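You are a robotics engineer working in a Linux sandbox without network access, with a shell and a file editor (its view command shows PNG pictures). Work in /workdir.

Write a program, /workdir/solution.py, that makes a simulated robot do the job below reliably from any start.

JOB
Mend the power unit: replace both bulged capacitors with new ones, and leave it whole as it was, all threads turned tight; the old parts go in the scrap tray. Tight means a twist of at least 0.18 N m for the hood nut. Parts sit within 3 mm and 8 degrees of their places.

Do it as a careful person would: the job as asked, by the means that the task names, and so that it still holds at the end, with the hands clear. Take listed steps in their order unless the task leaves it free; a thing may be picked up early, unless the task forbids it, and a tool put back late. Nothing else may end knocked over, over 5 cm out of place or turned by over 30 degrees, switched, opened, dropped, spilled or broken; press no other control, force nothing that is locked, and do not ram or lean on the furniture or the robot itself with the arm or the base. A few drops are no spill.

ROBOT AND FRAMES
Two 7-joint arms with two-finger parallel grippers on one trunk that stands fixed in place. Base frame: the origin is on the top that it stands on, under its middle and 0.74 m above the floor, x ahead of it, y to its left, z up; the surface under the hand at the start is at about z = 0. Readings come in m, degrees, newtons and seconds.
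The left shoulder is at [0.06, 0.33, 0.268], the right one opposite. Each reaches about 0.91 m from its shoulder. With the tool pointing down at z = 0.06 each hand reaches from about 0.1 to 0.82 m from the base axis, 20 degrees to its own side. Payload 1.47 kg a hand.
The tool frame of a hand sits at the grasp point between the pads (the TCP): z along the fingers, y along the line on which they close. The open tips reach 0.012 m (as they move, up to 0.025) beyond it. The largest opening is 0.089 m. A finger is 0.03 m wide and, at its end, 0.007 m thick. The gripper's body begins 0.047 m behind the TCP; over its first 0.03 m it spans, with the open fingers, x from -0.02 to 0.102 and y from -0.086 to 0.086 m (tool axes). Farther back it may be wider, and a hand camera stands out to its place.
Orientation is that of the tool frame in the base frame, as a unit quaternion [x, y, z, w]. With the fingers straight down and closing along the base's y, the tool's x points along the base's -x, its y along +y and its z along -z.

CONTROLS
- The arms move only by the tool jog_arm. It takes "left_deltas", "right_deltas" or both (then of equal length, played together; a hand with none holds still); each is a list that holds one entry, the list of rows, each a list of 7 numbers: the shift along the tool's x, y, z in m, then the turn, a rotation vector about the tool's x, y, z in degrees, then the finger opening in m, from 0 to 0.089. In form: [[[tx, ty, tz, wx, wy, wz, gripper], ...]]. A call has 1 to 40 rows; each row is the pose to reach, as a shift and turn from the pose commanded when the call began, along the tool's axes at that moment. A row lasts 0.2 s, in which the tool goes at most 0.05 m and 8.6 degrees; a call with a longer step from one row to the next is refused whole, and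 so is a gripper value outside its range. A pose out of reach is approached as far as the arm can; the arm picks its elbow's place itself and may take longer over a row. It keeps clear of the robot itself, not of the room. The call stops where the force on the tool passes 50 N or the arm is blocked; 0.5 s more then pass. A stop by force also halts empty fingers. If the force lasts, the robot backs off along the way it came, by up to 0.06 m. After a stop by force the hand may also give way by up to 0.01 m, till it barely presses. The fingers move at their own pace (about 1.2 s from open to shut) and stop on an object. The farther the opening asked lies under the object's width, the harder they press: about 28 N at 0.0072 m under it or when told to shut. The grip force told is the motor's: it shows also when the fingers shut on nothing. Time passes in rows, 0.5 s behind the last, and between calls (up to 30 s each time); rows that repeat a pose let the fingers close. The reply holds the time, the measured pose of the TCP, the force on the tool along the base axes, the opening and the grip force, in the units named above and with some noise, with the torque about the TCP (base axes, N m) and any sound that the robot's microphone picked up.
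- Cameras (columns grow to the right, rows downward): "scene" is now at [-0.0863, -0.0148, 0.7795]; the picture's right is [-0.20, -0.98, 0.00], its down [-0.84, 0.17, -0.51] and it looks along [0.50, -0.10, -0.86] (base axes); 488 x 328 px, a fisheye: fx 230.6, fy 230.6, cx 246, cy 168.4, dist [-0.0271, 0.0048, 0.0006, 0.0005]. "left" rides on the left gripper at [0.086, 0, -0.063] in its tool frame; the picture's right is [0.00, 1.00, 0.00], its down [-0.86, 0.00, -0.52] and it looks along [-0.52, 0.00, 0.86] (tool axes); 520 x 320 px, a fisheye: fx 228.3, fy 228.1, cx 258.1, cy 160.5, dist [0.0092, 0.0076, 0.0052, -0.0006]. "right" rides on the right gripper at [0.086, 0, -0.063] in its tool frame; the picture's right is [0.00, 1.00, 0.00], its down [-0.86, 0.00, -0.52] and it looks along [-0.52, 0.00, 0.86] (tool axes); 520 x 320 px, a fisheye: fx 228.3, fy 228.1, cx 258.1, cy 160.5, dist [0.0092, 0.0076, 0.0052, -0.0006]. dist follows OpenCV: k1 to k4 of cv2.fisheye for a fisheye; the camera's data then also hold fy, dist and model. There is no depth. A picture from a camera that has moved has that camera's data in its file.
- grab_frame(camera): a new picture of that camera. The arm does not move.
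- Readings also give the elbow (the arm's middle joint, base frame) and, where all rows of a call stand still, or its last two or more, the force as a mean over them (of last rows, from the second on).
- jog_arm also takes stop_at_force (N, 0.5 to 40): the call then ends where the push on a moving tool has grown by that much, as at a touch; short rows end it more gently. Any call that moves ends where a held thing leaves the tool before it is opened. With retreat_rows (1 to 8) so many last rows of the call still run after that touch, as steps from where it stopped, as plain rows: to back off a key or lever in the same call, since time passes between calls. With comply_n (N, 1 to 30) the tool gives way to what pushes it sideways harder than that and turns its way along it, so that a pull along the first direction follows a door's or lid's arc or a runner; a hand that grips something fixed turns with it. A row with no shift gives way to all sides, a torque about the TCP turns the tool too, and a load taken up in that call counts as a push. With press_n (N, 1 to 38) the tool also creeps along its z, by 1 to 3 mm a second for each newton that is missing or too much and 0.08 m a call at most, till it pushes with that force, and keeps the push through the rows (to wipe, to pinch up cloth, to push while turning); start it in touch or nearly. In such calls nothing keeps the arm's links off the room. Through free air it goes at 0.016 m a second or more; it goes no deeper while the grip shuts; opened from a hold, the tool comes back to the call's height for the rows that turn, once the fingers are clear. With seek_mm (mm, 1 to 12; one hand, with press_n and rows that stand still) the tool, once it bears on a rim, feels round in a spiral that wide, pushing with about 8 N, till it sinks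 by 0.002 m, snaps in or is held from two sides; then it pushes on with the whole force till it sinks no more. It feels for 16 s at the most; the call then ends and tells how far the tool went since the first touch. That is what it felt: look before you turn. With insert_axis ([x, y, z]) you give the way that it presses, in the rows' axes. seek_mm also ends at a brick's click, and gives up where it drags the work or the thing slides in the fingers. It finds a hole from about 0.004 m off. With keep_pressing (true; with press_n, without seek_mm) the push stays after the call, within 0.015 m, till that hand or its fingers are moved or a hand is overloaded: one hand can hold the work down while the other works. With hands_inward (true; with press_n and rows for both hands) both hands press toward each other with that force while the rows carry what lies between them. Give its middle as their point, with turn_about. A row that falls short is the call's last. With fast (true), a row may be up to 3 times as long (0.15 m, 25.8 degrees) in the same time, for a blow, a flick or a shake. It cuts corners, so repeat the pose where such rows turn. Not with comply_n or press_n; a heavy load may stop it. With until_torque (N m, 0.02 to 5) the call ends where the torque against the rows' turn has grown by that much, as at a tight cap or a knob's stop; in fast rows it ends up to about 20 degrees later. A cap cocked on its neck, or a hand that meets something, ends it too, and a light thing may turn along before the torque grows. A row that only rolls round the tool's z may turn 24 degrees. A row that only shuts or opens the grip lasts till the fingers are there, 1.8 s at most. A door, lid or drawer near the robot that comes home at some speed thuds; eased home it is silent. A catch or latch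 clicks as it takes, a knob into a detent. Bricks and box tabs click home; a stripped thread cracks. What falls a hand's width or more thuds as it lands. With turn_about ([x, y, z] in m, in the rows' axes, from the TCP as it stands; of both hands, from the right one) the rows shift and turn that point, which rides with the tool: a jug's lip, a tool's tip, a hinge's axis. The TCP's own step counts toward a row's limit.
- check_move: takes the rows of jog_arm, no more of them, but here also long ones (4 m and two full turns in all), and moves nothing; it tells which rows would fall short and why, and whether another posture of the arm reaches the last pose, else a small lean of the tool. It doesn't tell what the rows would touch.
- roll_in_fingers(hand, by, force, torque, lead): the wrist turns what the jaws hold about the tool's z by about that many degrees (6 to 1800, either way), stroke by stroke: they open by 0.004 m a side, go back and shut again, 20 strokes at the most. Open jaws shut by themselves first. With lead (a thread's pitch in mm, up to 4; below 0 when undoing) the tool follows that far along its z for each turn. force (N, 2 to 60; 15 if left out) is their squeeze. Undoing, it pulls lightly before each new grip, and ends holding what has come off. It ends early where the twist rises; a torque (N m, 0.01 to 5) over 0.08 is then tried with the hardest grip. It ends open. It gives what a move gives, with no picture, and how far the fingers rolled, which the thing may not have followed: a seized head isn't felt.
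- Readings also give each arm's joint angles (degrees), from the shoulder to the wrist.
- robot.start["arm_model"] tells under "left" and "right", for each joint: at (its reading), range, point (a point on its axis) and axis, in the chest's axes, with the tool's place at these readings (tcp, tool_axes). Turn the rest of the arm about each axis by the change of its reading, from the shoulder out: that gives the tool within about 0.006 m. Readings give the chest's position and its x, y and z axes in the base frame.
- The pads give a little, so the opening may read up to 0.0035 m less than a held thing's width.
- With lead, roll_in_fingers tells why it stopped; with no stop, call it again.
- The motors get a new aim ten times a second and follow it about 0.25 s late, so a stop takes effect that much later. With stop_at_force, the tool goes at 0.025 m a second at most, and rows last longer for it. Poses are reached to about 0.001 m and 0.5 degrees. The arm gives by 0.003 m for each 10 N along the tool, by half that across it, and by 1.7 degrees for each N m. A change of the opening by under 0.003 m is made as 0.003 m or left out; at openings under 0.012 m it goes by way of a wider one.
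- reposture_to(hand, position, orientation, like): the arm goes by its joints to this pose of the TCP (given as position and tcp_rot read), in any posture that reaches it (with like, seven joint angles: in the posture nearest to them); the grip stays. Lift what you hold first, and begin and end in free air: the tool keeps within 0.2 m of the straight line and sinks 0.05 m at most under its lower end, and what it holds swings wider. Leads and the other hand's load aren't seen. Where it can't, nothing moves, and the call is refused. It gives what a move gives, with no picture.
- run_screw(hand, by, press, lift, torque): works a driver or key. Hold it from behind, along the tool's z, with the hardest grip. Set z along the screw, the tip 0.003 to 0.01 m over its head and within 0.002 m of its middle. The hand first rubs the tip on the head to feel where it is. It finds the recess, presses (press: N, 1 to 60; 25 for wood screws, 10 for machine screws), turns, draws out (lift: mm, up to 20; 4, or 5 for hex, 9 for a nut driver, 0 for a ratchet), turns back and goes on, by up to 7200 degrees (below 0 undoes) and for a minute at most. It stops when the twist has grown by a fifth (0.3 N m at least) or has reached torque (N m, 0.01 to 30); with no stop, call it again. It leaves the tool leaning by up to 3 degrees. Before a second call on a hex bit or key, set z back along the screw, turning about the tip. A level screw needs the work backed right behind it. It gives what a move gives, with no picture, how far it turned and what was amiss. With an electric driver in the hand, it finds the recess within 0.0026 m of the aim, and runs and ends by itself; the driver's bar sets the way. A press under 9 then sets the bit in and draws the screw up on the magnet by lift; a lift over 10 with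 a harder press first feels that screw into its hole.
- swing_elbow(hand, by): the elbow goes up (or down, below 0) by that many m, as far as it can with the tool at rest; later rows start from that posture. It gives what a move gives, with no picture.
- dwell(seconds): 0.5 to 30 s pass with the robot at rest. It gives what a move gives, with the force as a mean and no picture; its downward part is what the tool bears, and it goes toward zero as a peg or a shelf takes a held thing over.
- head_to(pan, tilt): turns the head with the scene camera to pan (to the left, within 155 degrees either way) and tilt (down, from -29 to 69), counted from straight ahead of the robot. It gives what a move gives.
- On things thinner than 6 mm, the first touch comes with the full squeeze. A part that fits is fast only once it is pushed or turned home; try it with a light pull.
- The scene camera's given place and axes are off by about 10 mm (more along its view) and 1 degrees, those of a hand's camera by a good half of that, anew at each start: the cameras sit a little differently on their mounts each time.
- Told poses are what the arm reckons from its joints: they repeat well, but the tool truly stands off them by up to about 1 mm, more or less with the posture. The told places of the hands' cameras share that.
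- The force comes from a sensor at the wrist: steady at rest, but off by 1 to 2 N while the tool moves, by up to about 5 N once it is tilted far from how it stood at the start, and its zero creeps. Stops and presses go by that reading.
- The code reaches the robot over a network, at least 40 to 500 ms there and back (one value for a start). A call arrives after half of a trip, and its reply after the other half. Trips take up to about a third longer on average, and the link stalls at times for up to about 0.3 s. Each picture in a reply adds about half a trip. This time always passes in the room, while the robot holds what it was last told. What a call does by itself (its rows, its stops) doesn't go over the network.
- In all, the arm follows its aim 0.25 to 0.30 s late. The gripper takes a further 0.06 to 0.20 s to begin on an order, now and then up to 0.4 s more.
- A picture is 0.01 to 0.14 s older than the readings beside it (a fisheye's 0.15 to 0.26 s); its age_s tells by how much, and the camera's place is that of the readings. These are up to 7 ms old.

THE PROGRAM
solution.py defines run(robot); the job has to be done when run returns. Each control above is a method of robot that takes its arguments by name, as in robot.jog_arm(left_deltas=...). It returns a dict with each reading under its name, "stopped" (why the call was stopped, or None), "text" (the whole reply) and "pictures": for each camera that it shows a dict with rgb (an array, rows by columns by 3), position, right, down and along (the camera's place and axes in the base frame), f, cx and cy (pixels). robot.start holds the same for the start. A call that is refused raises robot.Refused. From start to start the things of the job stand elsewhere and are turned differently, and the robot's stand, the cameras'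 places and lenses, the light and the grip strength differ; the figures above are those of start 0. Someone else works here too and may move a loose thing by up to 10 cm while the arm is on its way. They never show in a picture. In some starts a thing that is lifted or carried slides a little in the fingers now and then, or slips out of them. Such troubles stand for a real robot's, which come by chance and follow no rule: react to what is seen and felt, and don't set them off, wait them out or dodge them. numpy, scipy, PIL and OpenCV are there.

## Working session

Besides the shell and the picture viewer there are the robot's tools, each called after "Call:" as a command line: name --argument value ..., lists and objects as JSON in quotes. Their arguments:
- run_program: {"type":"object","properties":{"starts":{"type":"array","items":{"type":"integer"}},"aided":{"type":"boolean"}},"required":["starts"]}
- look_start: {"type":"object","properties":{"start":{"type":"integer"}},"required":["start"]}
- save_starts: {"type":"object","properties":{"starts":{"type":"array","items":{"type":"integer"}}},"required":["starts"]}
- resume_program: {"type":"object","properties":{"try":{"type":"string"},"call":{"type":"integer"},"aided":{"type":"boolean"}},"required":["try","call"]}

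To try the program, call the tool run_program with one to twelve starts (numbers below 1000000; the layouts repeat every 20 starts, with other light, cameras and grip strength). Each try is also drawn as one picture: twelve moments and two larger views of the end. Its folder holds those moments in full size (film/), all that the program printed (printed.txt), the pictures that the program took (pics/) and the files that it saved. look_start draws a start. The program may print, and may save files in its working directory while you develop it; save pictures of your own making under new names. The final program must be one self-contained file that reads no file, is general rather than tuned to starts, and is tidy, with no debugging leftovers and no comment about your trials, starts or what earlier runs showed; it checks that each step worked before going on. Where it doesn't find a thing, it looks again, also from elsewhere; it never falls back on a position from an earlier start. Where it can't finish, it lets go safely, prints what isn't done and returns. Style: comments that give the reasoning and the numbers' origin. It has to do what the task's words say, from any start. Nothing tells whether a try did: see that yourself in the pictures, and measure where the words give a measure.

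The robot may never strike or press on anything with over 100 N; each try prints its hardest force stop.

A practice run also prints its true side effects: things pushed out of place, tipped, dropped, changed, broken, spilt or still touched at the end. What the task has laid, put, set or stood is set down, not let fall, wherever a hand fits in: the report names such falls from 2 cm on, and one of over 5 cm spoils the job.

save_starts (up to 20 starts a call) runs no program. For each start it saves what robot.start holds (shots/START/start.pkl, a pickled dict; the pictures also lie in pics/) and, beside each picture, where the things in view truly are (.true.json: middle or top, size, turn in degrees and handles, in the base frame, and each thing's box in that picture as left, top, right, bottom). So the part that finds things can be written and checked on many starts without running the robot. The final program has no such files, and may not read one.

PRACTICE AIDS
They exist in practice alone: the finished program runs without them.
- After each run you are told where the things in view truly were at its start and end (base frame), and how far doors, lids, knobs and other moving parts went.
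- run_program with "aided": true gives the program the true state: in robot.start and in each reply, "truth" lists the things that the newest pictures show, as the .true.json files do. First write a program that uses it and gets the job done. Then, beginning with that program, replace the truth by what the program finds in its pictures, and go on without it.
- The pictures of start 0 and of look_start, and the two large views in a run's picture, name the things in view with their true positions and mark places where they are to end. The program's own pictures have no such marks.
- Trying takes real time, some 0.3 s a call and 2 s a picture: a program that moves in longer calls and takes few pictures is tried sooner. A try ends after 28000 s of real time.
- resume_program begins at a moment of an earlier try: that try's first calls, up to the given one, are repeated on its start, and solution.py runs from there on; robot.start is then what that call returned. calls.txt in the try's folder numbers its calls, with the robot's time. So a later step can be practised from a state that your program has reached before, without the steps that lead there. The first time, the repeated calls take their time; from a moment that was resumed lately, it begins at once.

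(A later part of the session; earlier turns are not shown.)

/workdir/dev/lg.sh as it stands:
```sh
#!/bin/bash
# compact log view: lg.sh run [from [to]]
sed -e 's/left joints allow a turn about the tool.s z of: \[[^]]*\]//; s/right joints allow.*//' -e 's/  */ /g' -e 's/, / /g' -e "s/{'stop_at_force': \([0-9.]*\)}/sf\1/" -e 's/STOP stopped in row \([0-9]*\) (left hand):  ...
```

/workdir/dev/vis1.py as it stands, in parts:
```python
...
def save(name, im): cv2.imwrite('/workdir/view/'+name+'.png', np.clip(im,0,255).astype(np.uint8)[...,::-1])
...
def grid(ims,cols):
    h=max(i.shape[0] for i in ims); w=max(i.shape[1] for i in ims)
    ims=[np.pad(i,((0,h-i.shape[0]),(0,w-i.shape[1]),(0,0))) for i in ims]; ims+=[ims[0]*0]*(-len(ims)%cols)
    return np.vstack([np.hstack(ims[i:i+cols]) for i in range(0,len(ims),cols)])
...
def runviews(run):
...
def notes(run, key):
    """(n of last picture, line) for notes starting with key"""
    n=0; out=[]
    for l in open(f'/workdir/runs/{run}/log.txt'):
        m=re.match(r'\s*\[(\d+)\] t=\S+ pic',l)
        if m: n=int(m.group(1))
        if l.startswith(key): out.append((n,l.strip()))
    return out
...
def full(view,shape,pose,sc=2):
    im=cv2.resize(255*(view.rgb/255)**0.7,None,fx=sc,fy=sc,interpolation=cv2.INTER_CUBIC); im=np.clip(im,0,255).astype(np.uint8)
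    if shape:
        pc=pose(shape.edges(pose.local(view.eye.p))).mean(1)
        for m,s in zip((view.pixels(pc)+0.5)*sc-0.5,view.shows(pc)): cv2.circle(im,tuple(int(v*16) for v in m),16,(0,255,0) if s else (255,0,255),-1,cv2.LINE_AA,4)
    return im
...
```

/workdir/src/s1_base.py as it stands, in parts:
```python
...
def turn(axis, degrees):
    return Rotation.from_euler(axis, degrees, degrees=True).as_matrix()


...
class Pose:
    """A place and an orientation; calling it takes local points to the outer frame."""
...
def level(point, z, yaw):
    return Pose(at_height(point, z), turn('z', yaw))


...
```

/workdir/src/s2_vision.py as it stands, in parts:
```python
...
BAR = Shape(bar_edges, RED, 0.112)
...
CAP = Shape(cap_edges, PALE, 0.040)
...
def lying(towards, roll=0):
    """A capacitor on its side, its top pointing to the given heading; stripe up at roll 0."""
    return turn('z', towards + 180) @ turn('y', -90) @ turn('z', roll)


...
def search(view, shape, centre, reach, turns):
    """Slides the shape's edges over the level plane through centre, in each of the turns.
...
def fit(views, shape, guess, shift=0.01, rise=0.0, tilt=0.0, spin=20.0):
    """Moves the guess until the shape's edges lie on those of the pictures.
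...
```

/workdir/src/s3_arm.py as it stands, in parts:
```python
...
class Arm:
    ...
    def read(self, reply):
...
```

Call:
run_program --starts '[100,101,102,103,104,105,106,107,108,109,110,111]' --aided true

```text
start 100: the program ran to its end; ended at 510 s after 261 calls; force stops 0; side effects: pu cap0 is still touched; picture: runs/020_start100/film.png
truly, at the start (base frame, m): vented hood middle [0.399, 0.1, 0.062], turned -90.0 degrees; capacitor middle [0.278, -0.143, 0.02], turned 4.0 degrees; capacitor middle [0.319, -0.16, 0.041], turned -90.0 degrees; hood nut middle [0.399, 0.198, 0.083], turned -90.0 degrees; hood nut middle [0.399, 0.002, 0.083], turned -90.0 degrees; scrap top [0.405, -0.168, 0.012], turned 96.0 degrees; scrap tray middle [0.405, -0.168, 0.02], turned 96.0 degrees; power unit middle [0.399, 0.1, 0.05], turned -90.0 degrees; power unit leaflet middle [0.635, 0.1, 0.141], turned -90.0 degrees; power job board middle [0.474, 0.1, 0.012], turned -90.0 degrees
truly, at the end (base frame, m): clamp bar middle [0.393, 0.435, 0.012], turned 0.0 degrees; vented hood middle [0.394, 0.304, 0.043], turned 0.0 degrees; capacitor middle [0.398, 0.166, 0.056], turned -79.0 degrees; capacitor middle [0.398, 0.122, 0.043], turned -90.0 degrees; capacitor middle [0.398, 0.078, 0.043], turned -89.0 degrees; capacitor middle [0.399, 0.034, 0.043], turned -90.0 degrees; bulged capacitor middle [0.42, -0.194, 0.024], turned -85.0 degrees; bulged capacitor middle [0.401, -0.143, 0.024], turned -85.0 degrees; scrap top [0.405, -0.168, 0.012], turned 96.0 degrees; power unit middle [0.398, 0.1, 0.05], turned -90.0 degrees; power job board middle [0.474, 0.1, 0.012], turned -90.0 degrees; power unit leaflet middle [0.635,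 0.1, 0.141], turned -90.0 degrees; pocket torch middle [0.085, -0.585, 0.048], turned -86.0 degrees; scrap tray middle [0.405, -0.168, 0.02], turned 96.0 degrees; screen cloth middle [0.293, -0.686, 0.02], its own corners [[0.177, -0.641, 0.001], [0.224, -0.76, 0.001], [0.358, -0.703, 0.001], [0.304, -0.585, 0.001]], 20% lying open; valve carton middle [0.015, -0.585, 0.038], turned -86.0 degrees
END Refused row 1 steps farther than a row can; nothing moved 509.4 ['take off: the part slipped out of the fingers', 'take off: the fingers met something on the way down', 'Refused: row 1 steps farther than a row can; nothing moved']

start 101: the program ran to its end; ended at 891 s after 371 calls; force stops 0; side effects: none; picture: runs/020_start101/film.png
truly, at the start (base frame, m): vented hood middle [0.399, 0.05, 0.062], turned -90.0 degrees; capacitor middle [0.269, -0.13, 0.02], turned -45.0 degrees; capacitor middle [0.319, -0.21, 0.041], turned -90.0 degrees; hood nut middle [0.399, 0.148, 0.083], turned -90.0 degrees; hood nut middle [0.399, -0.048, 0.083], turned -90.0 degrees; scrap top [0.397, -0.24, 0.012], turned -95.0 degrees; power unit middle [0.399, 0.05, 0.05], turned -90.0 degrees; power job board middle [0.474, 0.05, 0.012], turned -90.0 degrees; scrap tray middle [0.397, -0.24, 0.02], turned -95.0 degrees; power unit leaflet middle [0.635, 0.05, 0.141], turned -90.0 degrees
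truly, at the end (base frame, m): vented hood middle [0.399, 0.051, 0.062], turned -90.0 degrees; hood nut middle [0.398, 0.148, 0.083], turned 61.0 degrees; hood nut middle [0.398, -0.048, 0.083], turned 66.0 degrees; bulged capacitor middle [0.406, -0.272, 0.024], turned -95.0 degrees; bulged capacitor middle [0.402, -0.213, 0.024], turned -95.0 degrees; scrap top [0.397, -0.24, 0.012], turned -95.0 degrees; power unit middle [0.398, 0.05, 0.05], turned -90.0 degrees; power job board middle [0.474, 0.05, 0.012], turned -90.0 degrees; power unit leaflet middle [0.635, 0.05, 0.141], turned -90.0 degrees; scrap tray middle [0.397, -0.24, 0.02], turned -95.0 degrees; pocket torch middle [0.085, -0.635, 0.048], turned -86.0 degrees; valve carton middle [0.015, -0.635, 0.038], turned -86.0 degrees; screen cloth middle [0.293, -0.736, 0.02], its own corners [[0.177, -0.691, 0.001], [0.224, -0.81, 0.001], [0.358, -0.753, 0.001], [0.305, -0.635, 0.001]], 20% lying open; caddy leaflet middle [0.529, -0.6, 0.133], turned -90.0 degrees
END ok 891.0 []

start 102: the program ran to its end; ended at 942 s after 440 calls; force stops 0; side effects: none; picture: runs/020_start102/film.png
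truly, at the start (base frame, m): vented hood middle [0.399, 0.1, 0.062], turned -90.0 degrees; capacitor middle [0.244, -0.046, 0.02], turned 2.0 degrees; capacitor middle [0.373, -0.139, 0.02], turned -28.0 degrees; hood nut middle [0.399, 0.198, 0.083], turned -90.0 degrees; hood nut middle [0.399, 0.002, 0.083], turned -90.0 degrees; scrap top [0.325, -0.244, 0.012], turned -7.0 degrees; power unit leaflet middle [0.635, 0.1, 0.141], turned -90.0 degrees; power unit middle [0.399, 0.1, 0.05], turned -90.0 degrees; power job board middle [0.474, 0.1, 0.012], turned -90.0 degrees; scrap tray middle [0.325, -0.244, 0.02], turned -7.0 degrees
truly, at the end (base frame, m): vented hood middle [0.4, 0.1, 0.062], turned -90.0 degrees; hood nut middle [0.398, 0.198, 0.083], turned 48.0 degrees; hood nut middle [0.399, 0.002, 0.083], turned 60.0 degrees; bulged capacitor middle [0.358, -0.236, 0.024], turned -7.0 degrees; bulged capacitor middle [0.299, -0.238, 0.024], turned -7.0 degrees; scrap top [0.325, -0.244, 0.012], turned -7.0 degrees; power unit middle [0.399, 0.1, 0.05], turned -90.0 degrees; power job board middle [0.474, 0.1, 0.012], turned -90.0 degrees; power unit leaflet middle [0.635, 0.1, 0.141], turned -90.0 degrees; pocket torch middle [0.085, -0.585, 0.048], turned -86.0 degrees; scrap tray middle [0.325, -0.244, 0.02], turned -7.0 degrees; screen cloth middle [0.293, -0.686, 0.02], its own corners [[0.177, -0.641, 0.001], [0.224, -0.76, 0.001], [0.358, -0.703, 0.001], [0.304, -0.585, 0.001]], 20% lying open; valve carton middle [0.015, -0.585, 0.038], turned -86.0 degrees; caddy leaflet middle [0.529, -0.55, 0.133], turned -90.0 degrees
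END ok 942.0 ['find unit: the views of the hood do not agree']

start 103: the program ran to its end; ended at 1001 s after 434 calls; force stops 0; side effects: none; picture: runs/020_start103/film.png
truly, at the start (base frame, m): vented hood middle [0.399, 0.1, 0.062], turned -90.0 degrees; capacitor middle [0.25, -0.004, 0.02], turned -162.0 degrees; capacitor middle [0.356, -0.242, 0.02], turned 90.0 degrees; hood nut middle [0.399, 0.198, 0.083], turned -90.0 degrees; hood nut middle [0.399, 0.002, 0.083], turned -90.0 degrees; scrap top [0.434, -0.135, 0.012], turned -90.0 degrees; power unit middle [0.399, 0.1, 0.05], turned -90.0 degrees; power job board middle [0.474, 0.1, 0.012], turned -90.0 degrees; power unit leaflet middle [0.635, 0.1, 0.141], turned -90.0 degrees; scrap tray middle [0.434, -0.135, 0.02], turned -90.0 degrees
truly, at the end (base frame, m): vented hood middle [0.4, 0.101, 0.062], turned -90.0 degrees; hood nut middle [0.399, 0.198, 0.083], turned 50.0 degrees; hood nut middle [0.399, 0.002, 0.083], turned 65.0 degrees; bulged capacitor middle [0.447, -0.167, 0.024], turned -90.0 degrees; bulged capacitor middle [0.436, -0.108, 0.024], turned -90.0 degrees; scrap top [0.434, -0.135, 0.012], turned -90.0 degrees; power unit middle [0.399, 0.1, 0.05], turned -90.0 degrees; power job board middle [0.474, 0.1, 0.012], turned -90.0 degrees; scrap tray middle [0.434, -0.135, 0.02], turned -90.0 degrees; power unit leaflet middle [0.635, 0.1, 0.141], turned -90.0 degrees; pocket torch middle [0.085, -0.585, 0.048], turned -86.0 degrees; screen cloth middle [0.293, -0.686, 0.02], its own corners [[0.177, -0.641, 0.001], [0.224, -0.76, 0.001], [0.358, -0.703, 0.001], [0.304, -0.585, 0.001]], 20% lying open; valve carton middle [0.015,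 -0.585, 0.038], turned -86.0 degrees; caddy leaflet middle [0.529, -0.55, 0.133], turned -90.0 degrees
END ok 1000.5 []

start 104: the program ran to its end; ended at 843 s after 412 calls; force stops 0; side effects: none; picture: runs/020_start104/film.png
truly, at the start (base frame, m): vented hood middle [0.399, 0.1, 0.062], turned -90.0 degrees; capacitor middle [0.251, -0.112, 0.02], turned 134.0 degrees; capacitor middle [0.355, -0.181, 0.021], turned 127.0 degrees; hood nut middle [0.399, 0.198, 0.083], turned -90.0 degrees; hood nut middle [0.399, 0.002, 0.083], turned -90.0 degrees; scrap top [0.434, -0.135, 0.012], turned -90.0 degrees; scrap tray middle [0.434, -0.135, 0.02], turned -90.0 degrees; power unit middle [0.399, 0.1, 0.05], turned -90.0 degrees; power job board middle [0.474, 0.1, 0.012], turned -90.0 degrees; power unit leaflet middle [0.635, 0.1, 0.141], turned -90.0 degrees; caddy leaflet middle [0.529, -0.55, 0.133], turned -90.0 degrees
truly, at the end (base frame, m): vented hood middle [0.4, 0.101, 0.062], turned -90.0 degrees; hood nut middle [0.399, 0.198, 0.083], turned 47.0 degrees; hood nut middle [0.399, 0.002, 0.083], turned 64.0 degrees; bulged capacitor middle [0.447, -0.167, 0.024], turned -90.0 degrees; bulged capacitor middle [0.434, -0.109, 0.024], turned -90.0 degrees; scrap top [0.434, -0.135, 0.012], turned -90.0 degrees; power unit middle [0.399, 0.1, 0.05], turned -90.0 degrees; power job board middle [0.474, 0.1, 0.012], turned -90.0 degrees; scrap tray middle [0.434, -0.135, 0.02], turned -90.0 degrees; power unit leaflet middle [0.635, 0.1, 0.141], turned -90.0 degrees; pocket torch middle [0.085, -0.585, 0.048], turned -86.0 degrees; screen cloth middle [0.293, -0.686, 0.02], its own corners [[0.177, -0.641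, 0.001], [0.224, -0.76, 0.001], [0.358, -0.703, 0.001], [0.304, -0.585, 0.001]], 20% lying open; valve carton middle [0.015, -0.585, 0.038], turned -86.0 degrees; caddy leaflet middle [0.529, -0.55, 0.133], turned -90.0 degrees
END ok 842.6 []

start 105: the program ran to its end; ended at 846 s after 407 calls; force stops 0; side effects: none; picture: runs/020_start105/film.png
truly, at the start (base frame, m): vented hood middle [0.349, 0.15, 0.062], turned -90.0 degrees; capacitor middle [0.216, -0.093, 0.02], turned 45.0 degrees; capacitor middle [0.269, -0.11, 0.041], turned -90.0 degrees; hood nut middle [0.349, 0.248, 0.083], turned -90.0 degrees; hood nut middle [0.349, 0.052, 0.083], turned -90.0 degrees; scrap top [0.361, -0.146, 0.012], turned -178.0 degrees; scrap tray middle [0.361, -0.146, 0.02], turned -178.0 degrees; power unit leaflet middle [0.585, 0.15, 0.141], turned -90.0 degrees; power unit middle [0.349, 0.15, 0.05], turned -90.0 degrees; power job board middle [0.424, 0.15, 0.012], turned -90.0 degrees
truly, at the end (base frame, m): vented hood middle [0.35, 0.151, 0.062], turned -90.0 degrees; hood nut middle [0.349, 0.248, 0.083], turned -61.0 degrees; hood nut middle [0.349, 0.052, 0.083], turned 69.0 degrees; bulged capacitor middle [0.335, -0.137, 0.024], turned 2.0 degrees; bulged capacitor middle [0.393, -0.149, 0.024], turned 2.0 degrees; scrap top [0.361, -0.146, 0.012], turned -178.0 degrees; power unit middle [0.349, 0.15, 0.05], turned -90.0 degrees; power job board middle [0.424, 0.15, 0.012], turned -90.0 degrees; power unit leaflet middle [0.585, 0.15, 0.141], turned -90.0 degrees; scrap tray middle [0.361, -0.146, 0.02], turned -178.0 degrees; screen cloth middle [0.243, -0.636, 0.02], its own corners [[0.127, -0.591,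 0.001], [0.174, -0.71, 0.001], [0.308, -0.653, 0.001], [0.254, -0.535, 0.001]], 20% lying open; pocket torch middle [0.035, -0.535, 0.048], turned -86.0 degrees; caddy leaflet middle [0.479, -0.5, 0.133], turned -90.0 degrees; valve carton middle [-0.035, -0.535, 0.038], turned -86.0 degrees
END ok 846.2 []

start 106: the program ran to its end; ended at 1101 s after 509 calls; force stops 0; side effects: none; picture: runs/020_start106/film.png
truly, at the start (base frame, m): vented hood middle [0.349, 0.2, 0.062], turned -90.0 degrees; capacitor middle [0.21, -0.038, 0.02], turned 162.0 degrees; capacitor middle [0.319, -0.052, 0.02], turned 22.0 degrees; hood nut middle [0.349, 0.298, 0.083], turned -90.0 degrees; hood nut middle [0.349, 0.102, 0.083], turned -90.0 degrees; scrap top [0.384, -0.035, 0.012], turned -90.0 degrees; power unit leaflet middle [0.585, 0.2, 0.141], turned -90.0 degrees; scrap tray middle [0.384, -0.035, 0.02], turned -90.0 degrees; power unit middle [0.349, 0.2, 0.05], turned -90.0 degrees; power job board middle [0.424, 0.2, 0.012], turned -90.0 degrees
truly, at the end (base frame, m): vented hood middle [0.348, 0.201, 0.062], turned -90.0 degrees; hood nut middle [0.348, 0.299, 0.083], turned -65.0 degrees; hood nut middle [0.348, 0.103, 0.083], turned 64.0 degrees; bulged capacitor middle [0.395, -0.067, 0.024], turned -90.0 degrees; bulged capacitor middle [0.384, -0.009, 0.024], turned -90.0 degrees; scrap top [0.384, -0.035, 0.012], turned -90.0 degrees; power unit middle [0.348, 0.201, 0.05], turned -90.0 degrees; power job board middle [0.424, 0.2, 0.012], turned -90.0 degrees; scrap tray middle [0.384, -0.035, 0.02], turned -90.0 degrees; power unit leaflet middle [0.585, 0.2, 0.141], turned -90.0 degrees; screen cloth middle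 [0.243, -0.586, 0.02], its own corners [[0.127, -0.541, 0.001], [0.174, -0.66, 0.001], [0.308, -0.603, 0.001], [0.254, -0.485, 0.001]], 20% lying open; pocket torch middle [0.035, -0.485, 0.048], turned -86.0 degrees; valve carton middle [-0.035, -0.485, 0.038], turned -86.0 degrees; caddy leaflet middle [0.479, -0.45, 0.133], turned -90.0 degrees
END ok 1101.3 []

start 107: the program ran to its end; ended at 957 s after 430 calls; force stops 0; side effects: none; picture: runs/020_start107/film.png
truly, at the start (base frame, m): vented hood middle [0.399, 0.1, 0.062], turned -90.0 degrees; capacitor middle [0.271, -0.136, 0.02], turned -20.0 degrees; capacitor middle [0.321, -0.182, 0.041], turned -105.0 degrees; hood nut middle [0.399, 0.198, 0.083], turned -90.0 degrees; hood nut middle [0.399, 0.002, 0.083], turned -90.0 degrees; scrap top [0.422, -0.155, 0.012], turned 174.0 degrees; scrap tray middle [0.422, -0.155, 0.02], turned 174.0 degrees; power unit middle [0.399, 0.1, 0.05], turned -90.0 degrees; power unit leaflet middle [0.635, 0.1, 0.141], turned -90.0 degrees; power job board middle [0.474, 0.1, 0.012], turned -90.0 degrees
truly, at the end (base frame, m): vented hood middle [0.4, 0.101, 0.062], turned -90.0 degrees; hood nut middle [0.399, 0.198, 0.083], turned -66.0 degrees; hood nut middle [0.399, 0.002, 0.083], turned 65.0 degrees; bulged capacitor middle [0.456, -0.147, 0.024], turned -6.0 degrees; bulged capacitor middle [0.396, -0.155, 0.024], turned -6.0 degrees; scrap top [0.422, -0.155, 0.012], turned 174.0 degrees; power unit middle [0.399, 0.1, 0.05], turned -90.0 degrees; power job board middle [0.474, 0.1, 0.012], turned -90.0 degrees; power unit leaflet middle [0.635, 0.1, 0.141], turned -90.0 degrees; scrap tray middle [0.422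, -0.155, 0.02], turned 174.0 degrees; pocket torch middle [0.085, -0.585, 0.048], turned -86.0 degrees; screen cloth middle [0.293, -0.686, 0.02], its own corners [[0.177, -0.641, 0.001], [0.224, -0.76, 0.001], [0.358, -0.703, 0.001], [0.304, -0.585, 0.001]], 20% lying open; valve carton middle [0.015, -0.585, 0.038], turned -86.0 degrees; caddy leaflet middle [0.529, -0.55, 0.133], turned -90.0 degrees
END ok 956.4 ['take off: the part slipped out of the fingers']

start 108: the program ran to its end; ended at 922 s after 425 calls; force stops 0; side effects: none; picture: runs/020_start108/film.png
truly, at the start (base frame, m): vented hood middle [0.349, 0.15, 0.062], turned -90.0 degrees; capacitor middle [0.195, 0.076, 0.02], turned -119.0 degrees; capacitor middle [0.279, -0.21, 0.02], turned 146.0 degrees; hood nut middle [0.349, 0.248, 0.083], turned -90.0 degrees; hood nut middle [0.349, 0.052, 0.083], turned -90.0 degrees; scrap top [0.375, -0.102, 0.012], turned -26.0 degrees; scrap tray middle [0.375, -0.102, 0.02], turned -26.0 degrees; power unit leaflet middle [0.585, 0.15, 0.141], turned -90.0 degrees; power unit middle [0.349, 0.15, 0.05], turned -90.0 degrees; power job board middle [0.424, 0.15, 0.012], turned -90.0 degrees
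truly, at the end (base frame, m): vented hood middle [0.349, 0.15, 0.062], turned -90.0 degrees; hood nut middle [0.348, 0.248, 0.083], turned -64.0 degrees; hood nut middle [0.349, 0.052, 0.083], turned 66.0 degrees; bulged capacitor middle [0.409, -0.104, 0.024], turned -27.0 degrees; bulged capacitor middle [0.353, -0.087, 0.024], turned -27.0 degrees; scrap top [0.375, -0.102, 0.012], turned -26.0 degrees; power unit middle [0.349, 0.15, 0.05], turned -90.0 degrees; power job board middle [0.424, 0.15, 0.012], turned -90.0 degrees; power unit leaflet middle [0.585, 0.15, 0.141], turned -90.0 degrees; scrap tray middle [0.375, -0.102, 0.02], turned -26.0 degrees; screen cloth middle [0.243, -0.636, 0.02], its own corners [[0.127, -0.591, 0.001], [0.174, -0.71, 0.001], [0.308, -0.653, 0.001], [0.254, -0.535, 0.001]], 20% lying open; pocket torch middle [0.035, -0.535, 0.048], turned -86.0 degrees; caddy leaflet middle [0.479, -0.5, 0.133], turned -90.0 degrees; valve carton middle [-0.035, -0.535, 0.038], turned -86.0 degrees
END ok 921.7 []

start 109: the program ran to its end; ended at 735 s after 360 calls; force stops 0; side effects: none; picture: runs/020_start109/film.png
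truly, at the start (base frame, m): vented hood middle [0.349, 0.1, 0.062], turned -90.0 degrees; capacitor middle [0.179, -0.098, 0.02], turned -95.0 degrees; capacitor middle [0.269, -0.16, 0.041], turned -90.0 degrees; hood nut middle [0.349, 0.198, 0.083], turned -90.0 degrees; hood nut middle [0.349, 0.002, 0.083], turned -90.0 degrees; scrap top [0.374, -0.172, 0.012], turned -23.0 degrees; scrap tray middle [0.374, -0.172, 0.02], turned -23.0 degrees; power unit middle [0.349, 0.1, 0.05], turned -90.0 degrees; power unit leaflet middle [0.585, 0.1, 0.141], turned -90.0 degrees; power job board middle [0.424, 0.1, 0.012], turned -90.0 degrees; caddy leaflet middle [0.479, -0.55, 0.133], turned -90.0 degrees
truly, at the end (base frame, m): clamp bar middle [0.349, 0.099, 0.071], turned -90.0 degrees; vented hood middle [0.344, 0.304, 0.043], turned 0.0 degrees; capacitor middle [0.349, 0.166, 0.043], turned -90.0 degrees; capacitor middle [0.349, 0.122, 0.043], turned -90.0 degrees; capacitor middle [0.349, 0.078, 0.043], turned -90.0 degrees; capacitor middle [0.349, 0.034, 0.043], turned -90.0 degrees; bulged capacitor middle [0.398, -0.17, 0.024], turned -14.0 degrees; bulged capacitor middle [0.349, -0.165, 0.024], turned -23.0 degrees; scrap top [0.374, -0.172, 0.012], turned -23.0 degrees; power unit middle [0.349, 0.1, 0.05], turned -90.0 degrees; power job board middle [0.424, 0.1, 0.012], turned -90.0 degrees; power unit leaflet middle [0.585, 0.1, 0.141], turned -90.0 degrees; scrap tray middle [0.374, -0.172, 0.02], turned -23.0 degrees; screen cloth middle [0.243, -0.686, 0.02], its own corners [[0.127, -0.641, 0.001], [0.174, -0.76, 0.001], [0.308, -0.703, 0.001], [0.254, -0.585, 0.001]], 20% lying open; pocket torch middle [0.035, -0.585, 0.048], turned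 -86.0 degrees; caddy leaflet middle [0.479, -0.55, 0.133], turned -90.0 degrees
END Trouble the clamp bar is not in its place 735.0 ['take off: the part slipped out of the fingers', 'put back: the clamp bar is not in its place', 'put back: the clamp bar does not go in', 'put back: the clamp bar is not in its place']

start 110: the program ran to its end; ended at 769 s after 381 calls; force stops 0; side effects: none; picture: runs/020_start110/film.png
truly, at the start (base frame, m): vented hood middle [0.399, 0.1, 0.062], turned -90.0 degrees; capacitor middle [0.266, -0.068, 0.02], turned -110.0 degrees; capacitor middle [0.319, -0.16, 0.041], turned -90.0 degrees; hood nut middle [0.399, 0.198, 0.083], turned -90.0 degrees; hood nut middle [0.399, 0.002, 0.083], turned -90.0 degrees; scrap top [0.434, -0.135, 0.012], turned -90.0 degrees; power unit middle [0.399, 0.1, 0.05], turned -90.0 degrees; power unit leaflet middle [0.635, 0.1, 0.141], turned -90.0 degrees; power job board middle [0.474, 0.1, 0.012], turned -90.0 degrees; scrap tray middle [0.434, -0.135, 0.02], turned -90.0 degrees
truly, at the end (base frame, m): vented hood middle [0.399, 0.101, 0.062], turned -89.0 degrees; hood nut middle [0.398, 0.198, 0.083], turned 46.0 degrees; hood nut middle [0.399, 0.002, 0.083], turned 66.0 degrees; bulged capacitor middle [0.446, -0.166, 0.024], turned -90.0 degrees; bulged capacitor middle [0.434, -0.109, 0.024], turned -90.0 degrees; scrap top [0.434, -0.135, 0.012], turned -90.0 degrees; power unit middle [0.399, 0.1, 0.05], turned -90.0 degrees; power job board middle [0.474, 0.1, 0.012], turned -90.0 degrees; scrap tray middle [0.434, -0.135, 0.02], turned -90.0 degrees; power unit leaflet middle [0.635, 0.1, 0.141], turned -90.0 degrees; pocket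 torch middle [0.085, -0.585, 0.048], turned -86.0 degrees; screen cloth middle [0.293, -0.686, 0.02], its own corners [[0.177, -0.641, 0.001], [0.224, -0.76, 0.001], [0.358, -0.703, 0.001], [0.304, -0.585, 0.001]], 20% lying open; valve carton middle [0.015, -0.585, 0.038], turned -86.0 degrees; caddy leaflet middle [0.529, -0.55, 0.133], turned -90.0 degrees
END ok 768.6 []

start 111: the program ran to its end; ended at 610 s after 294 calls; force stops 0; side effects: none; picture: runs/020_start111/film.png
truly, at the start (base frame, m): vented hood middle [0.399, 0.1, 0.062], turned -90.0 degrees; capacitor middle [0.267, 0.104, 0.02], turned 158.0 degrees; capacitor middle [0.363, -0.245, 0.02], turned 63.0 degrees; hood nut middle [0.399, 0.198, 0.083], turned -90.0 degrees; hood nut middle [0.399, 0.002, 0.083], turned -90.0 degrees; scrap top [0.434, -0.135, 0.012], turned -90.0 degrees; scrap tray middle [0.434, -0.135, 0.02], turned -90.0 degrees; power unit middle [0.399, 0.1, 0.05], turned -90.0 degrees; power unit leaflet middle [0.635, 0.1, 0.141], turned -90.0 degrees; power job board middle [0.474, 0.1, 0.012], turned -90.0 degrees
truly, at the end (base frame, m): clamp bar middle [0.395, 0.436, 0.012], turned 0.0 degrees; vented hood middle [0.394, 0.305, 0.043], turned 0.0 degrees; capacitor middle [0.267, 0.104, 0.02], turned 158.0 degrees; capacitor middle [0.398, 0.122, 0.043], turned -90.0 degrees; capacitor middle [0.399, 0.078, 0.043], turned -90.0 degrees; capacitor middle [0.399, 0.034, 0.043], turned -90.0 degrees; bulged capacitor middle [0.446, -0.167, 0.024], turned -90.0 degrees; bulged capacitor middle [0.435, -0.109, 0.024], turned -90.0 degrees; scrap top [0.434, -0.135, 0.012], turned -90.0 degrees; power job board middle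 [0.474, 0.1, 0.012], turned -90.0 degrees; power unit middle [0.398, 0.1, 0.05], turned -90.0 degrees; power unit leaflet middle [0.635, 0.1, 0.141], turned -90.0 degrees; scrap tray middle [0.434, -0.135, 0.02], turned -90.0 degrees; pocket torch middle [0.085, -0.585, 0.048], turned -86.0 degrees; screen cloth middle [0.293, -0.686, 0.02], its own corners [[0.177, -0.641, 0.001], [0.224, -0.76, 0.001], [0.358, -0.703, 0.001], [0.304, -0.585, 0.001]], 20% lying open; valve carton middle [0.015, -0.585, 0.038], turned -86.0 degrees
END Trouble something is in the way 610.1 ['install cap: something is in the way', 'install cap: something is in the way', 'install cap: something is in the way']
```

```bash
cd /workdir; cat > dev/t5.py <<'EOF'
import re,glob,sys
nums=lambda s:[float(x) for x in re.findall(r'-?\d+\.?\d*(?:e-?\d+)?',s)]
for d in sorted(glob.glob('/workdir/runs/%s_*'%sys.argv[1])):
    line=d.split('start')[-1]; step=0
    for l in open(d+'/log.txt'):
        v=nums(l)
        if l.startswith('== '):
            step=int(v[0])
            if 9<=step<=16: line+=' |'
        if l.startswith('* calibrated'): line+=' cal%.2f'%v[0]
        if l.startswith('* held'): h=' (%.1f,%.1f%s)'%(v[1]-v[5],v[2]-v[6],'S%.0f'%(v[12]-v[7]) if 'SLID' in l else '')
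        if l.startswith('* touch'): line+=h+'T%.0f'%v[2]
        if l.startswith('* pushed'): line+='>%.0f'%v[2]
        if l.startswith('* sought'): line+='~%.0f'%v[2]
        if l.startswith('* twists'): line+=' tw%.2f'%max(v[1:])
        if l.startswith('* proud'): line+=' p%.1f'%v[0]
        if l.startswith('* drag'): line+=' drag'
        if l.startswith('* aside'): line+=' aside'
        if l[0] not in ' *=\nTDE': line+=' !'
    print(line)
EOF
python3 dev/t5.py 020; grep -h '^\* twists' runs/020_start10[1-4]/log.txt | cut -c1-150;  grep -h 'collar' runs/020_*/log.txt | awk '{printf "%s ",$3}'
```

```text
100 cal0.13 ! ! | drag (0.1,-0.0)T7>-0 | !
101 cal0.16 | (0.0,-0.0)T8>-0 | (0.1,-0.1)T7>-0 | (-0.6,0.1)T23>-0 | (0.1,0.3)T0 | (0.7,0.1)T0 | (0.6,0.0)T0 | tw0.31 p0.7 | tw0.32 p0.8
102 cal1.33 ! cal0.23 | (-0.0,0.1)T8>0 | (0.1,0.1)T8>-0 | (-0.2,0.4)T22>-1 | (0.3,0.4)T15>-0 | (-0.0,0.3)T8>0 | (0.0,0.6)T8>-0 | tw0.38 p1.3 | tw0.35 p1.3
103 cal0.23 | (-0.1,-0.0)T8>-0 | aside (0.1,-0.1)T7>-1 | (-0.3,0.3)T0 | (-0.2,0.3)T16>-0 | (0.0,0.1)T-0 | (0.2,0.4)T8>0 | tw0.33 p0.4 | tw0.33 p0.3
104 cal0.17 | drag (0.0,0.1)T7>-0 | (0.1,0.1)T8>-0 | (-0.1,0.2)T-0 | (-0.2,0.3)T0 | (-0.4,0.1)T8>-0 | (-0.0,0.2)T0 | tw0.31 p-0.2 | tw0.39 p0.1
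105 cal0.16 | aside (0.1,0.0)T8>-0 | (0.0,0.0)T8>0 | (-0.6,0.2)T-0 | (-0.1,0.3)T0 | (0.5,0.2)T-1 | (0.3,0.2)T8>0 | tw0.38 p0.0 | tw0.31 p0.2
106 cal0.13 | drag (-0.1,0.0)T8>0 | drag drag aside (0.0,-0.0)T8>-0 | (-0.6,-0.1)T0 | (-0.3,-0.0)T0 | (0.6,-0.1)T7>-0 | (0.7,0.0)T0 | tw0.30 p-0.2 | tw0.33 p-0.5
107 cal0.19 ! | (-0.1,0.0)T7>-0 | (0.1,0.0)T8>-0 | (-0.5,0.5)T-1 | (-0.2,0.5)T1 | (-0.2,0.4)T8>0 | (-0.1,0.7)T8>-0 | tw0.20 tw0.35 p0.5 | tw0.34 p0.6
108 cal0.20 | (0.0,-0.1)T8>6~-0 | (0.0,-0.0)T8>0 | (-0.6,0.1)T23>2 | (-0.5,0.3)T0 | (0.0,0.1)T6>-1 | (0.4,0.2)T8>-0 | tw0.32 p0.6 | tw0.35 p0.5
109 cal0.24 ! | (0.0,-0.0)T8>0 | (0.1,-0.0)T8>-0 | (-0.6,0.2)T0 ! (0.0,0.2)T25>21 (0.1,-0.0)T24>20 (0.1,0.0)T22>18 (0.0,0.0)T21>17 ! (0.5,0.3)T25>9 (0.0,0.0)T1 ! !
110 cal0.15 | (0.0,-0.1)T8>-0 | (0.1,-0.0)T8>0 | (-0.3,-0.0)T-0 | (-0.0,0.1)T0 | (-0.1,0.1)T0 | (-0.1,-0.0)T0 | tw0.34 p0.3 | tw0.35 p0.3
111 cal0.15 | aside (0.0,-0.0)T8>0 | drag ! drag ! drag ! !
* twists 0.01 (0, 0.31)
* twists 0.01 (0, 0.32)
* twists 0.02 (0, 0.16, 0.23, 0.24, 0.28, 0.38)
* twists 0.02 (0, 0.12, 0.20, 0.29, 0.28, 0.18, 0.24, 0.35)
* twists 0.01 (0, 0.16, 0.07, 0.18, 0.24, 0.33)
* twists 0 (0, 0.26, 0.24, 0.33)
* twists 0.01 (0, 0.07, 0.14, 0.14, 0.20, 0.21, 0.29, 0.31)
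* twists 0.01 (0, 0.21, 0.25, 0.25, 0.20, 0.39)
0.35 0.40 0.43 0.49 0.29 0.39 0.47 0.54 0.50 0.47 0.59 0.58 0.47 0.45 0.50 0.50 0.47 0.55 
```

```bash
cd /workdir; W=210 dev/lg.sh 020_start100 248 262; grep -A14 Traceback runs/020_start100/log.txt | grep File | cut -c1-100; echo; W=200 dev/lg.sh 020_start111 262 280
```

```text
 [248] t=488.6 l10 p=[ 304.3 -152.2 135.2] yaw=-209.8 lean=-0.4 F=[0.3 -0.2 -0.3] Tz=0.0 w=0.0357 
 [249] t=493.5 l22 p=[ 321.1 -161.4 134.7] yaw=-25.3 lean=0.7 F=[0.3 -0.2 -0.1] Tz=0.01 w=0.0357 
 [250] t=495.3 l6 sf8 p=[ 321. -161. 105.7] yaw=-25.2 lean=0.7 F=[-0.1 0.2 0.1] Tz=0.01 w=0.0357 
* standing 0.75 [ 320.55 -160.9 44. ] 160.75 162.00
 [252] t=496.5 l2 p=[ 320.9 -160.8 96.2] yaw=-19.0 lean=0.6 F=[0.2 -0.2 0.1] Tz=0.01 w=0.0357 
 [253] t=498.3 l6 sf7 p=[ 321.3 -161.3 65.7] yaw=-19.1 lean=0.6 F=[0.1 -0.2 -0.1] Tz=0.0 w=0.0357 
 [254] t=499.7 l1 p=[ 321.4 -161.3 65.8] yaw=-19.1 lean=0.6 F=[0.5 -0.1 0.2] Tz=0.0 w=0.0247 
* held 0.96 [ 1.34 0.09 21.82] 179.19 was [ 0.71 0. 21.81] 179.87 free 0.96 [ 0.71 -0.01 22.51] [0.48 0.25] 
 [256] t=504.1 l18 p=[398.8 168.3 155.5] yaw=-268.7 F=[-0.1 -0.2 -0.4] Tz=0.0 w=0.0243 
 [257] t=505.9 l6 sf8 p=[398.5 167.7 128.5] yaw=-268.9 F=[0.3 -0.3 -0.5] Tz=0.0 w=0.0243 
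 [258] t=508.5 l10 sf8 p=[398.1 167.1 81.2] yaw=-268.9 F=[0.1 -0.5 -0.2] Tz=0.01 w=0.0243 
 [259] t=509.4 l2 p=[398.1 167.1 81.4] yaw=-268.9 F=[0.3 -0.4 -0.2] Tz=0.01 w=0.0243 
* held 0.96 [ 1.36 0.02 21.82] -171.57 was [ 1.34 0.09 21.82] 179.19 free 0.96 [ 1.33 0.06 21.99] [0.29 0.02] 
* unit 0.49 [-0.19 0.12 -0. ] 0.02654
Traceback (most recent call last):
Refused: row 1 steps farther than a row can; nothing moved
END Refused row 1 steps farther than a row can; nothing moved 509.4
  File "solution.py", line 1813, in dev_run
  File "solution.py", line 1823, in do_steps
  File "solution.py", line 1728, in attempt
  File "solution.py", line 1697, in install_cap
  File "solution.py", line 1215, in mate

 [262] t=544.1 l14 sf8 p=[462. 43. 77.1] yaw=-269.4 F=[-0.2 -0.3 1.1] Tz=0.0 w=0.0115 TOUCH r14
install cap: something is in the way
 [263] t=545.3 l3 p=[462. 43.1 135.4] yaw=-269.4 F=[0.6 -0.4 -0.6] Tz=0.0 w=0.0115 
 [264] t=546.6 l4 p=[398.8 80.6 154.8] yaw=89.6 F=[0.3 -0.7 -0.6] Tz=0.0 w=0.0115 
* sight 0.81 [-0.2 -0.08 -0. ] 0.57
 [266] t=548.9 l7 p=[ 433.8 -116. 135.2] yaw=-269.8 F=[-0.1 -0.3 -0.5] Tz=-0.01 w=0.0115 
* locate tray 0.95 [ 433.57 -134.47 32. ] 0.01754
 [268] t=550.6 l5 p=[319.3 -91.4 134.5] yaw=-269.8 F=[0.6 -0.8 -0.3] Tz=0.0 w=0.0115 
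* locate holder 0.98 [ 318.54 -124.65 24. ] -0.07088
 [270] t=553.0 l8 p=[462. 85.9 160.1] yaw=-270.0 F=[0.2 -0.2 0.1] Tz=0.0 w=0.0115 
* guesses ((0.77 81 [460. 47. 3.]) (0.64 38 [445. 14. 39.]))
 [272] t=560.4 l13 p=[416.3 47.1 124.9] yaw=-180.1 F=[0.2 -0.7 0.1] Tz=0.0 w=0.0115 
 [274] t=563.9 l14 p=[461.1 92. 124.8] yaw=89.8 F=[0.3 -0.6 -0.1] Tz=0.0 w=0.0115 
* free 0.68 [461.34 45.63 11.8 ] [-0. 1. 0.04]
* pins (0.11 0.53)
* cap 0.68 [460.44 43.14 20.5 ] [ 0. -1. 0.] 0.0197
* room True -0.0145 0 0.034
* room False -0.0145 0 0.034
* drag [45. 0.02 0. ]
 [276] t=572.9 l4 p=[461.6 42.2 135.3] yaw=90.0 F=[0.1 -0.7 -0.2] Tz=0.0 w=0.0115 
 [277] t=573.8 l2 p=[460.3 43.7 134.8] yaw=-270.0 F=[0.3 -0.7 -0.3] Tz=0.0 w=0.0115 
 [278] t=577.3 l14 sf8 p=[460.6 43.5 77.1] yaw=-270.0 F=[0.1 -0.4 0.8] Tz=-0.01 w=0.0115 TOUCH r14
install cap: something is in the way
 [279] t=578.5 l3 p=[459.8 43.3 135. ] yaw=89.8 F=[0.2 -0.5 -0.1] Tz=-0.01 w=0.0115 
 [280] t=579.9 l4 p=[398.3 81.5 155.2] yaw=89.8 F=[0.3 -0.5 -0.1] Tz=0.0 w=0.0115 
* sight 0.81 [ 0.31 0.11 -0. ] 0.02706
```

```bash
cd /workdir; W=170 dev/lg.sh 020_start111 205 262 | grep -v '^ *\[' ; echo; W=170 dev/lg.sh 020_start102 0 26; echo; grep -n '^== 11' -A200 runs/020_start109/log.txt | grep -v '^[0-9]*-  ' | cut -c1-170 | head -50
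```

```text
* held 0.98 [ 0.65 0.22 21.4 ] 179.72 was [-0.24 0. 21.4 ] -179.95 free 0.98 [-0.17 0.1 22.3 ] [-0.14 0.33] 
* held 0.96 [ 0.68 0.19 21.4 ] 179.65 was [ 0.65 0.22 21.4 ] 179.72 free 0.96 [ 0.65 0.21 21.44] [ 0.12 -0.02] 
* unit 0.70 [-0.03 -0.2 -0. ] 0.07628
* touch [ 0.17 -0.79 7.6 ] [ 0.2 -1.3 -0.1]
* pushed [ 0.17 -1.09 0.1 ] [ 1.8 -0.9 14. ]
* new 0.69 [ 0.6 -0.15 -1.1 ] -90.29 [-0.29 0.5 ]
== 10 fit new capacitor 2 451.7
* sight 0.79 [ 0.4 -0.34 -0. ] -0.53
* locate tray 0.95 [ 433.35 -134.49 32. ] -0.0135
* locate holder 0.98 [ 318.53 -124.36 24. ] -0.0001779
* guesses ((0.50 15 [ 318. -168. 14.]))
* free 0.44 [ 328.02 -158.12 14.22] [0. 1. 0.08]
* pins (0.0483 0.15)
* cap 0.44 [ 327.49 -158.27 20.5 ] [-0. -1. 0.] -0.07403
* guesses ((0.47 15 [ 309. -160. 19.]) (0.48 10 [ 381. -271. 20.]) (0.47 10 [ 374. -141. 21.]) (0.48 9 [ 371. -167. 21.]))
* free 0.39 [ 306.43 -146.5 13.02] [0.02 1. 0.09]
* pins (0.40 0.21)
* cap 0.39 [ 307.6 -147.14 20.5 ] [0.02 1. 0. ] 178.90
* free 0.31 [ 371.05 -272.32 16.48] [ 1. -0.04 0.03]
* pins (0.04952 0.10)
* cap 0.31 [ 370.18 -272.05 12.5 ] [-1. 0.04 -0. ] -92.40
* free 0.45 [ 372.76 -132.4 27.03] [0.01 0.98 0.18]
* pins (0.09064 0.03377)
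* cap 0.45 [ 372.76 -132.4 27.03] [0.01 0.98 0.18] -179.83
* guesses ((0.45 7 [317. 5. 21.]))
* free 0.50 [335.94 12.45 16. ] [-0. 1. 0.06]
* pins (0.09407 0.78)
* cap 0.50 [336.2 12.99 20.5 ] [ 0. -1. -0.] -179.95
* guesses ((0.62 31 [451. -48. 36.]) (0.55 15 [482. 40. 21.]))
* free 0.38 [442.06 -33.92 26.25] [ 1. -0.01 0.03]
* pins (0.05714 0.04202)
* cap 0.38 [440.87 -32.14 20.5 ] [ 1. -0.01 0. ] -90.36
* free 0.66 [460.41 44.86 12.97] [-0.02 1. -0.03]
* pins (0.12 0.26)
* cap 0.66 [460.95 43.78 20.5 ] [ 0.02 -1. 0. ] 0.89
* room True -0.01462 0 0.037
* room False -0.01459 0 0.034
* drag [ 39.31 -21.9 0. ]
install cap: something is in the way

* /workdir/runs/020_start102
== 0 clear the right arm away 0
 [1] t=3.8 r15 p=[ 199.9 -600.1 359.8] yaw=-90.0 F=[0.0 0.0 0.0] Tz=0.0 w=0.0888 
== 1 find the unit 3.8
 [2] t=9.4 l24 p=[359.7 119.9 270.4] yaw=-179.9 F=[0.0 0.0 -0.2] Tz=0.0 w=0.0888 
* hood 0.98 [403. 101.49 82.67] -0.34
 [4] t=15.5 l11 p=[402.5 101.2 172. ] yaw=-105.2 F=[-0.2 0.2 -0.2] Tz=0.01 w=0.0888 
 [6] t=18.8 l11 p=[373. 151.8 172.3] yaw=-180.3 F=[-0.1 0.0 -0.2] Tz=0.01 w=0.0888 
 [8] t=20.9 l5 p=[372.3 51.7 172.3] yaw=-180.3 F=[-0.4 0.2 0.0] Tz=-0.01 w=0.0888 
 [10] t=24.6 l13 p=[362.8 101.9 171.9] yaw=89.7 F=[0.1 0.0 0.3] Tz=0.0 w=0.0888 
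 [12] t=26.4 l4 p=[442.4 101.3 171.6] yaw=89.8 F=[-0.2 0.1 0.1] Tz=0.0 w=0.0888 
* told [ 86.18 -0.16 -63.7 ] [-0.69 0.32 0. ]
* calibrated 1.33 [398.6 98.32 77. ] -0.15 [-2.57 4.16 5.29]
find unit: the views of the hood do not agree
 [14] t=32.2 l13 p=[359.5 120.1 270.1] yaw=-180.2 F=[-0.1 0.0 0.1] Tz=0.01 w=0.0888 
* hood 0.98 [404.57 101.28 82.58] -0.39
 [16] t=38.6 l11 p=[404.3 101.4 172.5] yaw=-105.4 F=[-0.1 -0.1 -0.1] Tz=0.01 w=0.0888 
 [18] t=41.8 l11 p=[374.7 151. 171.9] yaw=-180.2 F=[-0.1 0.0 -0.4] Tz=-0.01 w=0.0888 
 [20] t=43.9 l5 p=[374.2 51.3 171.9] yaw=-180.2 F=[-0.1 -0.2 0.0] Tz=0.0 w=0.0888 
 [22] t=47.5 l13 p=[364.1 102.2 171.8] yaw=89.7 F=[0.0 0.2 -0.1] Tz=0.0 w=0.0888 
 [24] t=49.4 l4 p=[444.3 100.8 171.8] yaw=89.7 F=[-0.2 -0.1 -0.1] Tz=-0.01 w=0.0888 
* told [ 86.11 0.04 -63.68] [-0.81 0.1 0. ]
* calibrated 0.23 [398.71 98.53 77. ] -0.20 [-2.08 3.54 5.96]
== 2 take the left nut off 49.4
 [26] t=54.5 l10 p=[344.7 420.4 219.8] yaw=89.7 F=[-0.2 -0.3 -0.1] Tz=0.0 w=0.0888 

323:== 11 put the clamp bar back 536.2
326-* sight 0.78 [ 0.18  0.39 -0.  ] 0.004979
329-* locate clamp bar 0.99 [344.94 435.7   16.2 ] 89.94
333-* pick clamp bar 0.99 [345.04 434.99  16.2 ] 89.78 [0.   0.01 1.  ]
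337-* gripped [-16.85   0.    18.4 ]
341-* held 0.91 [-17.43   0.24  18.4 ] -90.15 was [-16.85   0.    18.4 ] -90.45 free 0.91 [-17.28   0.24  19.07] [-0.07  1.64] 
342-* unit 0.70 [-0.2 -0.   0. ] 0.03847
346-* touch [ 0.27 -0.09  0.3 ] [ 0.  -0.3  0.1]
351-* locate clamp bar 0.77 [349.38 104.97  75.35] 0.19
352-* back clamp bar [0.36 4.76 0.35] 0.11
353-put back: the clamp bar is not in its place
356-* locate clamp bar 0.73 [349.51 111.17  75.35] 0.19
357-* back clamp bar [ 0.5  10.96  0.35] 0.11
360-* locate clamp bar 0.73 [349.36 116.91  75.35] 0.17
365-* locate clamp bar 0.73 [349.37 123.05  75.35] 0.25
368-* pick clamp bar 0.70 [349.32 122.07  75.35] 0.22 [0.01 0.   1.  ]
373-* gripped [-18.12   0.    17.99]
379-* laid clamp bar 0.0005089
384-* sight 0.77 [-0.33  0.14  0.  ] 0.07819
387-* locate clamp bar 0.81 [355.02 434.83  16.44] 89.75
391-* pick clamp bar 0.78 [355.69 434.73  16.44] 89.93 [-0.    0.01  1.  ]
396-* gripped [-18.05   0.    19.03]
401-* held 0.64 [-18.04   0.25  19.03] -90.02 was [-18.05   0.    19.03] -90.07 free 0.73 [-18.04   0.21  21.44] [-1.39 -0.81] 
402-* unit 0.72 [-0.01 -0.07  0.  ] -0.02222
406-* touch [ 0.6  -0.92 24.87] [ 0.3 -0.4  0.5]
408-* pushed [ 0.9  -0.42 21.47] [ 0.3 -0.5  4. ]
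414-* held 0.65 [-17.95   0.22  19.03] -90.09 was [-18.04   0.25  19.03] -90.02 free 0.73 [-18.02   0.24  21.68] [-2.2  -0.27] 
415-* unit 0.72 [ 0.15  0.06 -0.  ] -0.05897
418-* touch [ 0.51 -0.51 23.87] [-0.2 -0.6  0.9]
420-* pushed [ 0.71 -0.81 19.57] [-0.2 -0.4  3.6]
426-* held 0.64 [-17.9    0.22  19.03] -90.10 was [-17.95   0.22  19.03] -90.09 free 0.73 [-18.     0.23  21.96] [-3.16 -0.37] 
427-* unit 0.71 [ 0.13 -0.23 -0.  ] -0.03652
431-* touch [ 0.21 -0.26 22.37] [-0.1 -0.3  1.1]
433-* pushed [ 0.71 -0.36 17.87] [-0.5  0.2  3.2]
438-* held 0.64 [-17.88   0.25  19.03] -89.99 was [-17.9    0.22  19.03] -90.10 free 0.72 [-17.99   0.2   22.21] [-4.44 -0.17] 
439-* unit 0.72 [ 0.1  -0.06  0.  ] -0.04284
443-* touch [ 0.51 -0.28 20.57] [-0.3 -0.2  1.3]
445-* pushed [ 0.71 -0.48 17.17] [ 0.1 -0.6  3.9]
449-put back: the clamp bar does not go in
458-* sight 0.78 [ 0.38 -0.14  0.  ] -0.008385
461-* locate clamp bar 0.87 [364.03 433.22  21.14] 90.06
465-* pick clamp bar 0.99 [367.04 434.47  17.  ] 89.89 [0.   0.01 1.  ]
469-* gripped [-18.95   0.    20.82]
473-* held 0.91 [-18.46   0.26  20.82] -90.02 was [-18.95   0.    20.82] -90.22 free 0.91 [-18.33   0.18  22.2 ] [ 0.18 -2.51] 
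474-* unit 0.74 [-0.21 -0.18  0.  ] -0.03041
477-* touch [ 0.12 -0.16 24.68] [-0.7  0.   0.8]
479-* pushed [-0.38  0.74  9.18] [-0.2 -0.5  0.3]
483-* held 0.91 [-18.42   0.26  20.82] -90.05 was [-18.46   0.26  20.82] -90.02 free 0.91 [-18.33   0.26  22.2 ] [0.15 1.57] 
484-* unit 0.74 [-0.32 -0.09  0.  ] -0.01847
487-* touch [ 0.21 -0.11  1.48] [ 0.1 -0.6  0.2]
```

```bash
cd /workdir; cat > dev/c6.py <<'EOF'
exec(open('/workdir/dev/vis1.py').read())
ims=[]
vs=runviews('020_start109')
n,l=[x for x in notes('020_start109','* locate clamp bar') if ' 0.77 ' in x[1]][0]
v=[float(x) for x in re.findall(r'-?\d+\.?\d*(?:e-?\d+)?',l)]; w=vs[n]
g=level(np.array(v[1:3])/1000,v[3]/1000,v[4]); ims.append(full(w,BAR,g,1.5))
t=level([0.349,0.1],0.075,0)
print([(round(m.quality,2),m.pose.p*1000) for m in search(w,BAR,t.p,0.012,[turn('z',a) for a in range(-8,9,2)])], fit([w],BAR,t)[1:], fit([w],BAR,t).pose.p)
vs=runviews('020_start111')
for n,l in notes('020_start111','* guesses'):
    if '451' in l or '317. ' in l: ims.append(full(vs[n],CAP,Pose([0.267,0.104,0.0205],lying(158+90)),1.5))
save('a',grid(ims[:4],2))
import subprocess
print(subprocess.getoutput("grep -h '^\\* cap ' runs/01[8]*/log.txt runs/020*/log.txt | awk '{print $3}' | sort | tr '\\n' ' '"))
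EOF
python3 dev/c6.py
```

```text
[(np.float64(0.82), array([349.74, 100.74,  75.  ]))] (np.float64(0.8597381619282127), np.float64(299.9319294055873)) [0.35 0.1  0.07]
0.31 0.33 0.35 0.36 0.38 0.39 0.41 0.41 0.42 0.43 0.44 0.44 0.44 0.45 0.45 0.45 0.47 0.47 0.48 0.48 0.48 0.48 0.48 0.48 0.48 0.49 0.50 0.51 0.61 0.62 0.62 0.63 0.64 0.64 0.66 0.66 0.66 0.68 0.68 0.69 0.69 0.69 0.70 0.71 0.74 0.75 0.76 0.76 0.77 0.77 0.77 0.77 0.78 0.78 0.78 0.79 0.80 0.80 0.80 0.80 0.80 0.80 0.81 0.82 0.82 0.82 0.82 0.83 0.83 0.83 0.84 0.85 0.85 0.86 0.86 0.86 0.86 0.86 0.87 0.87 0.87 0.87 0.87 0.87 0.87 0.88 0.88 0.89 0.89 0.89 0.90 0.91 0.92 0.92 0.94 
```

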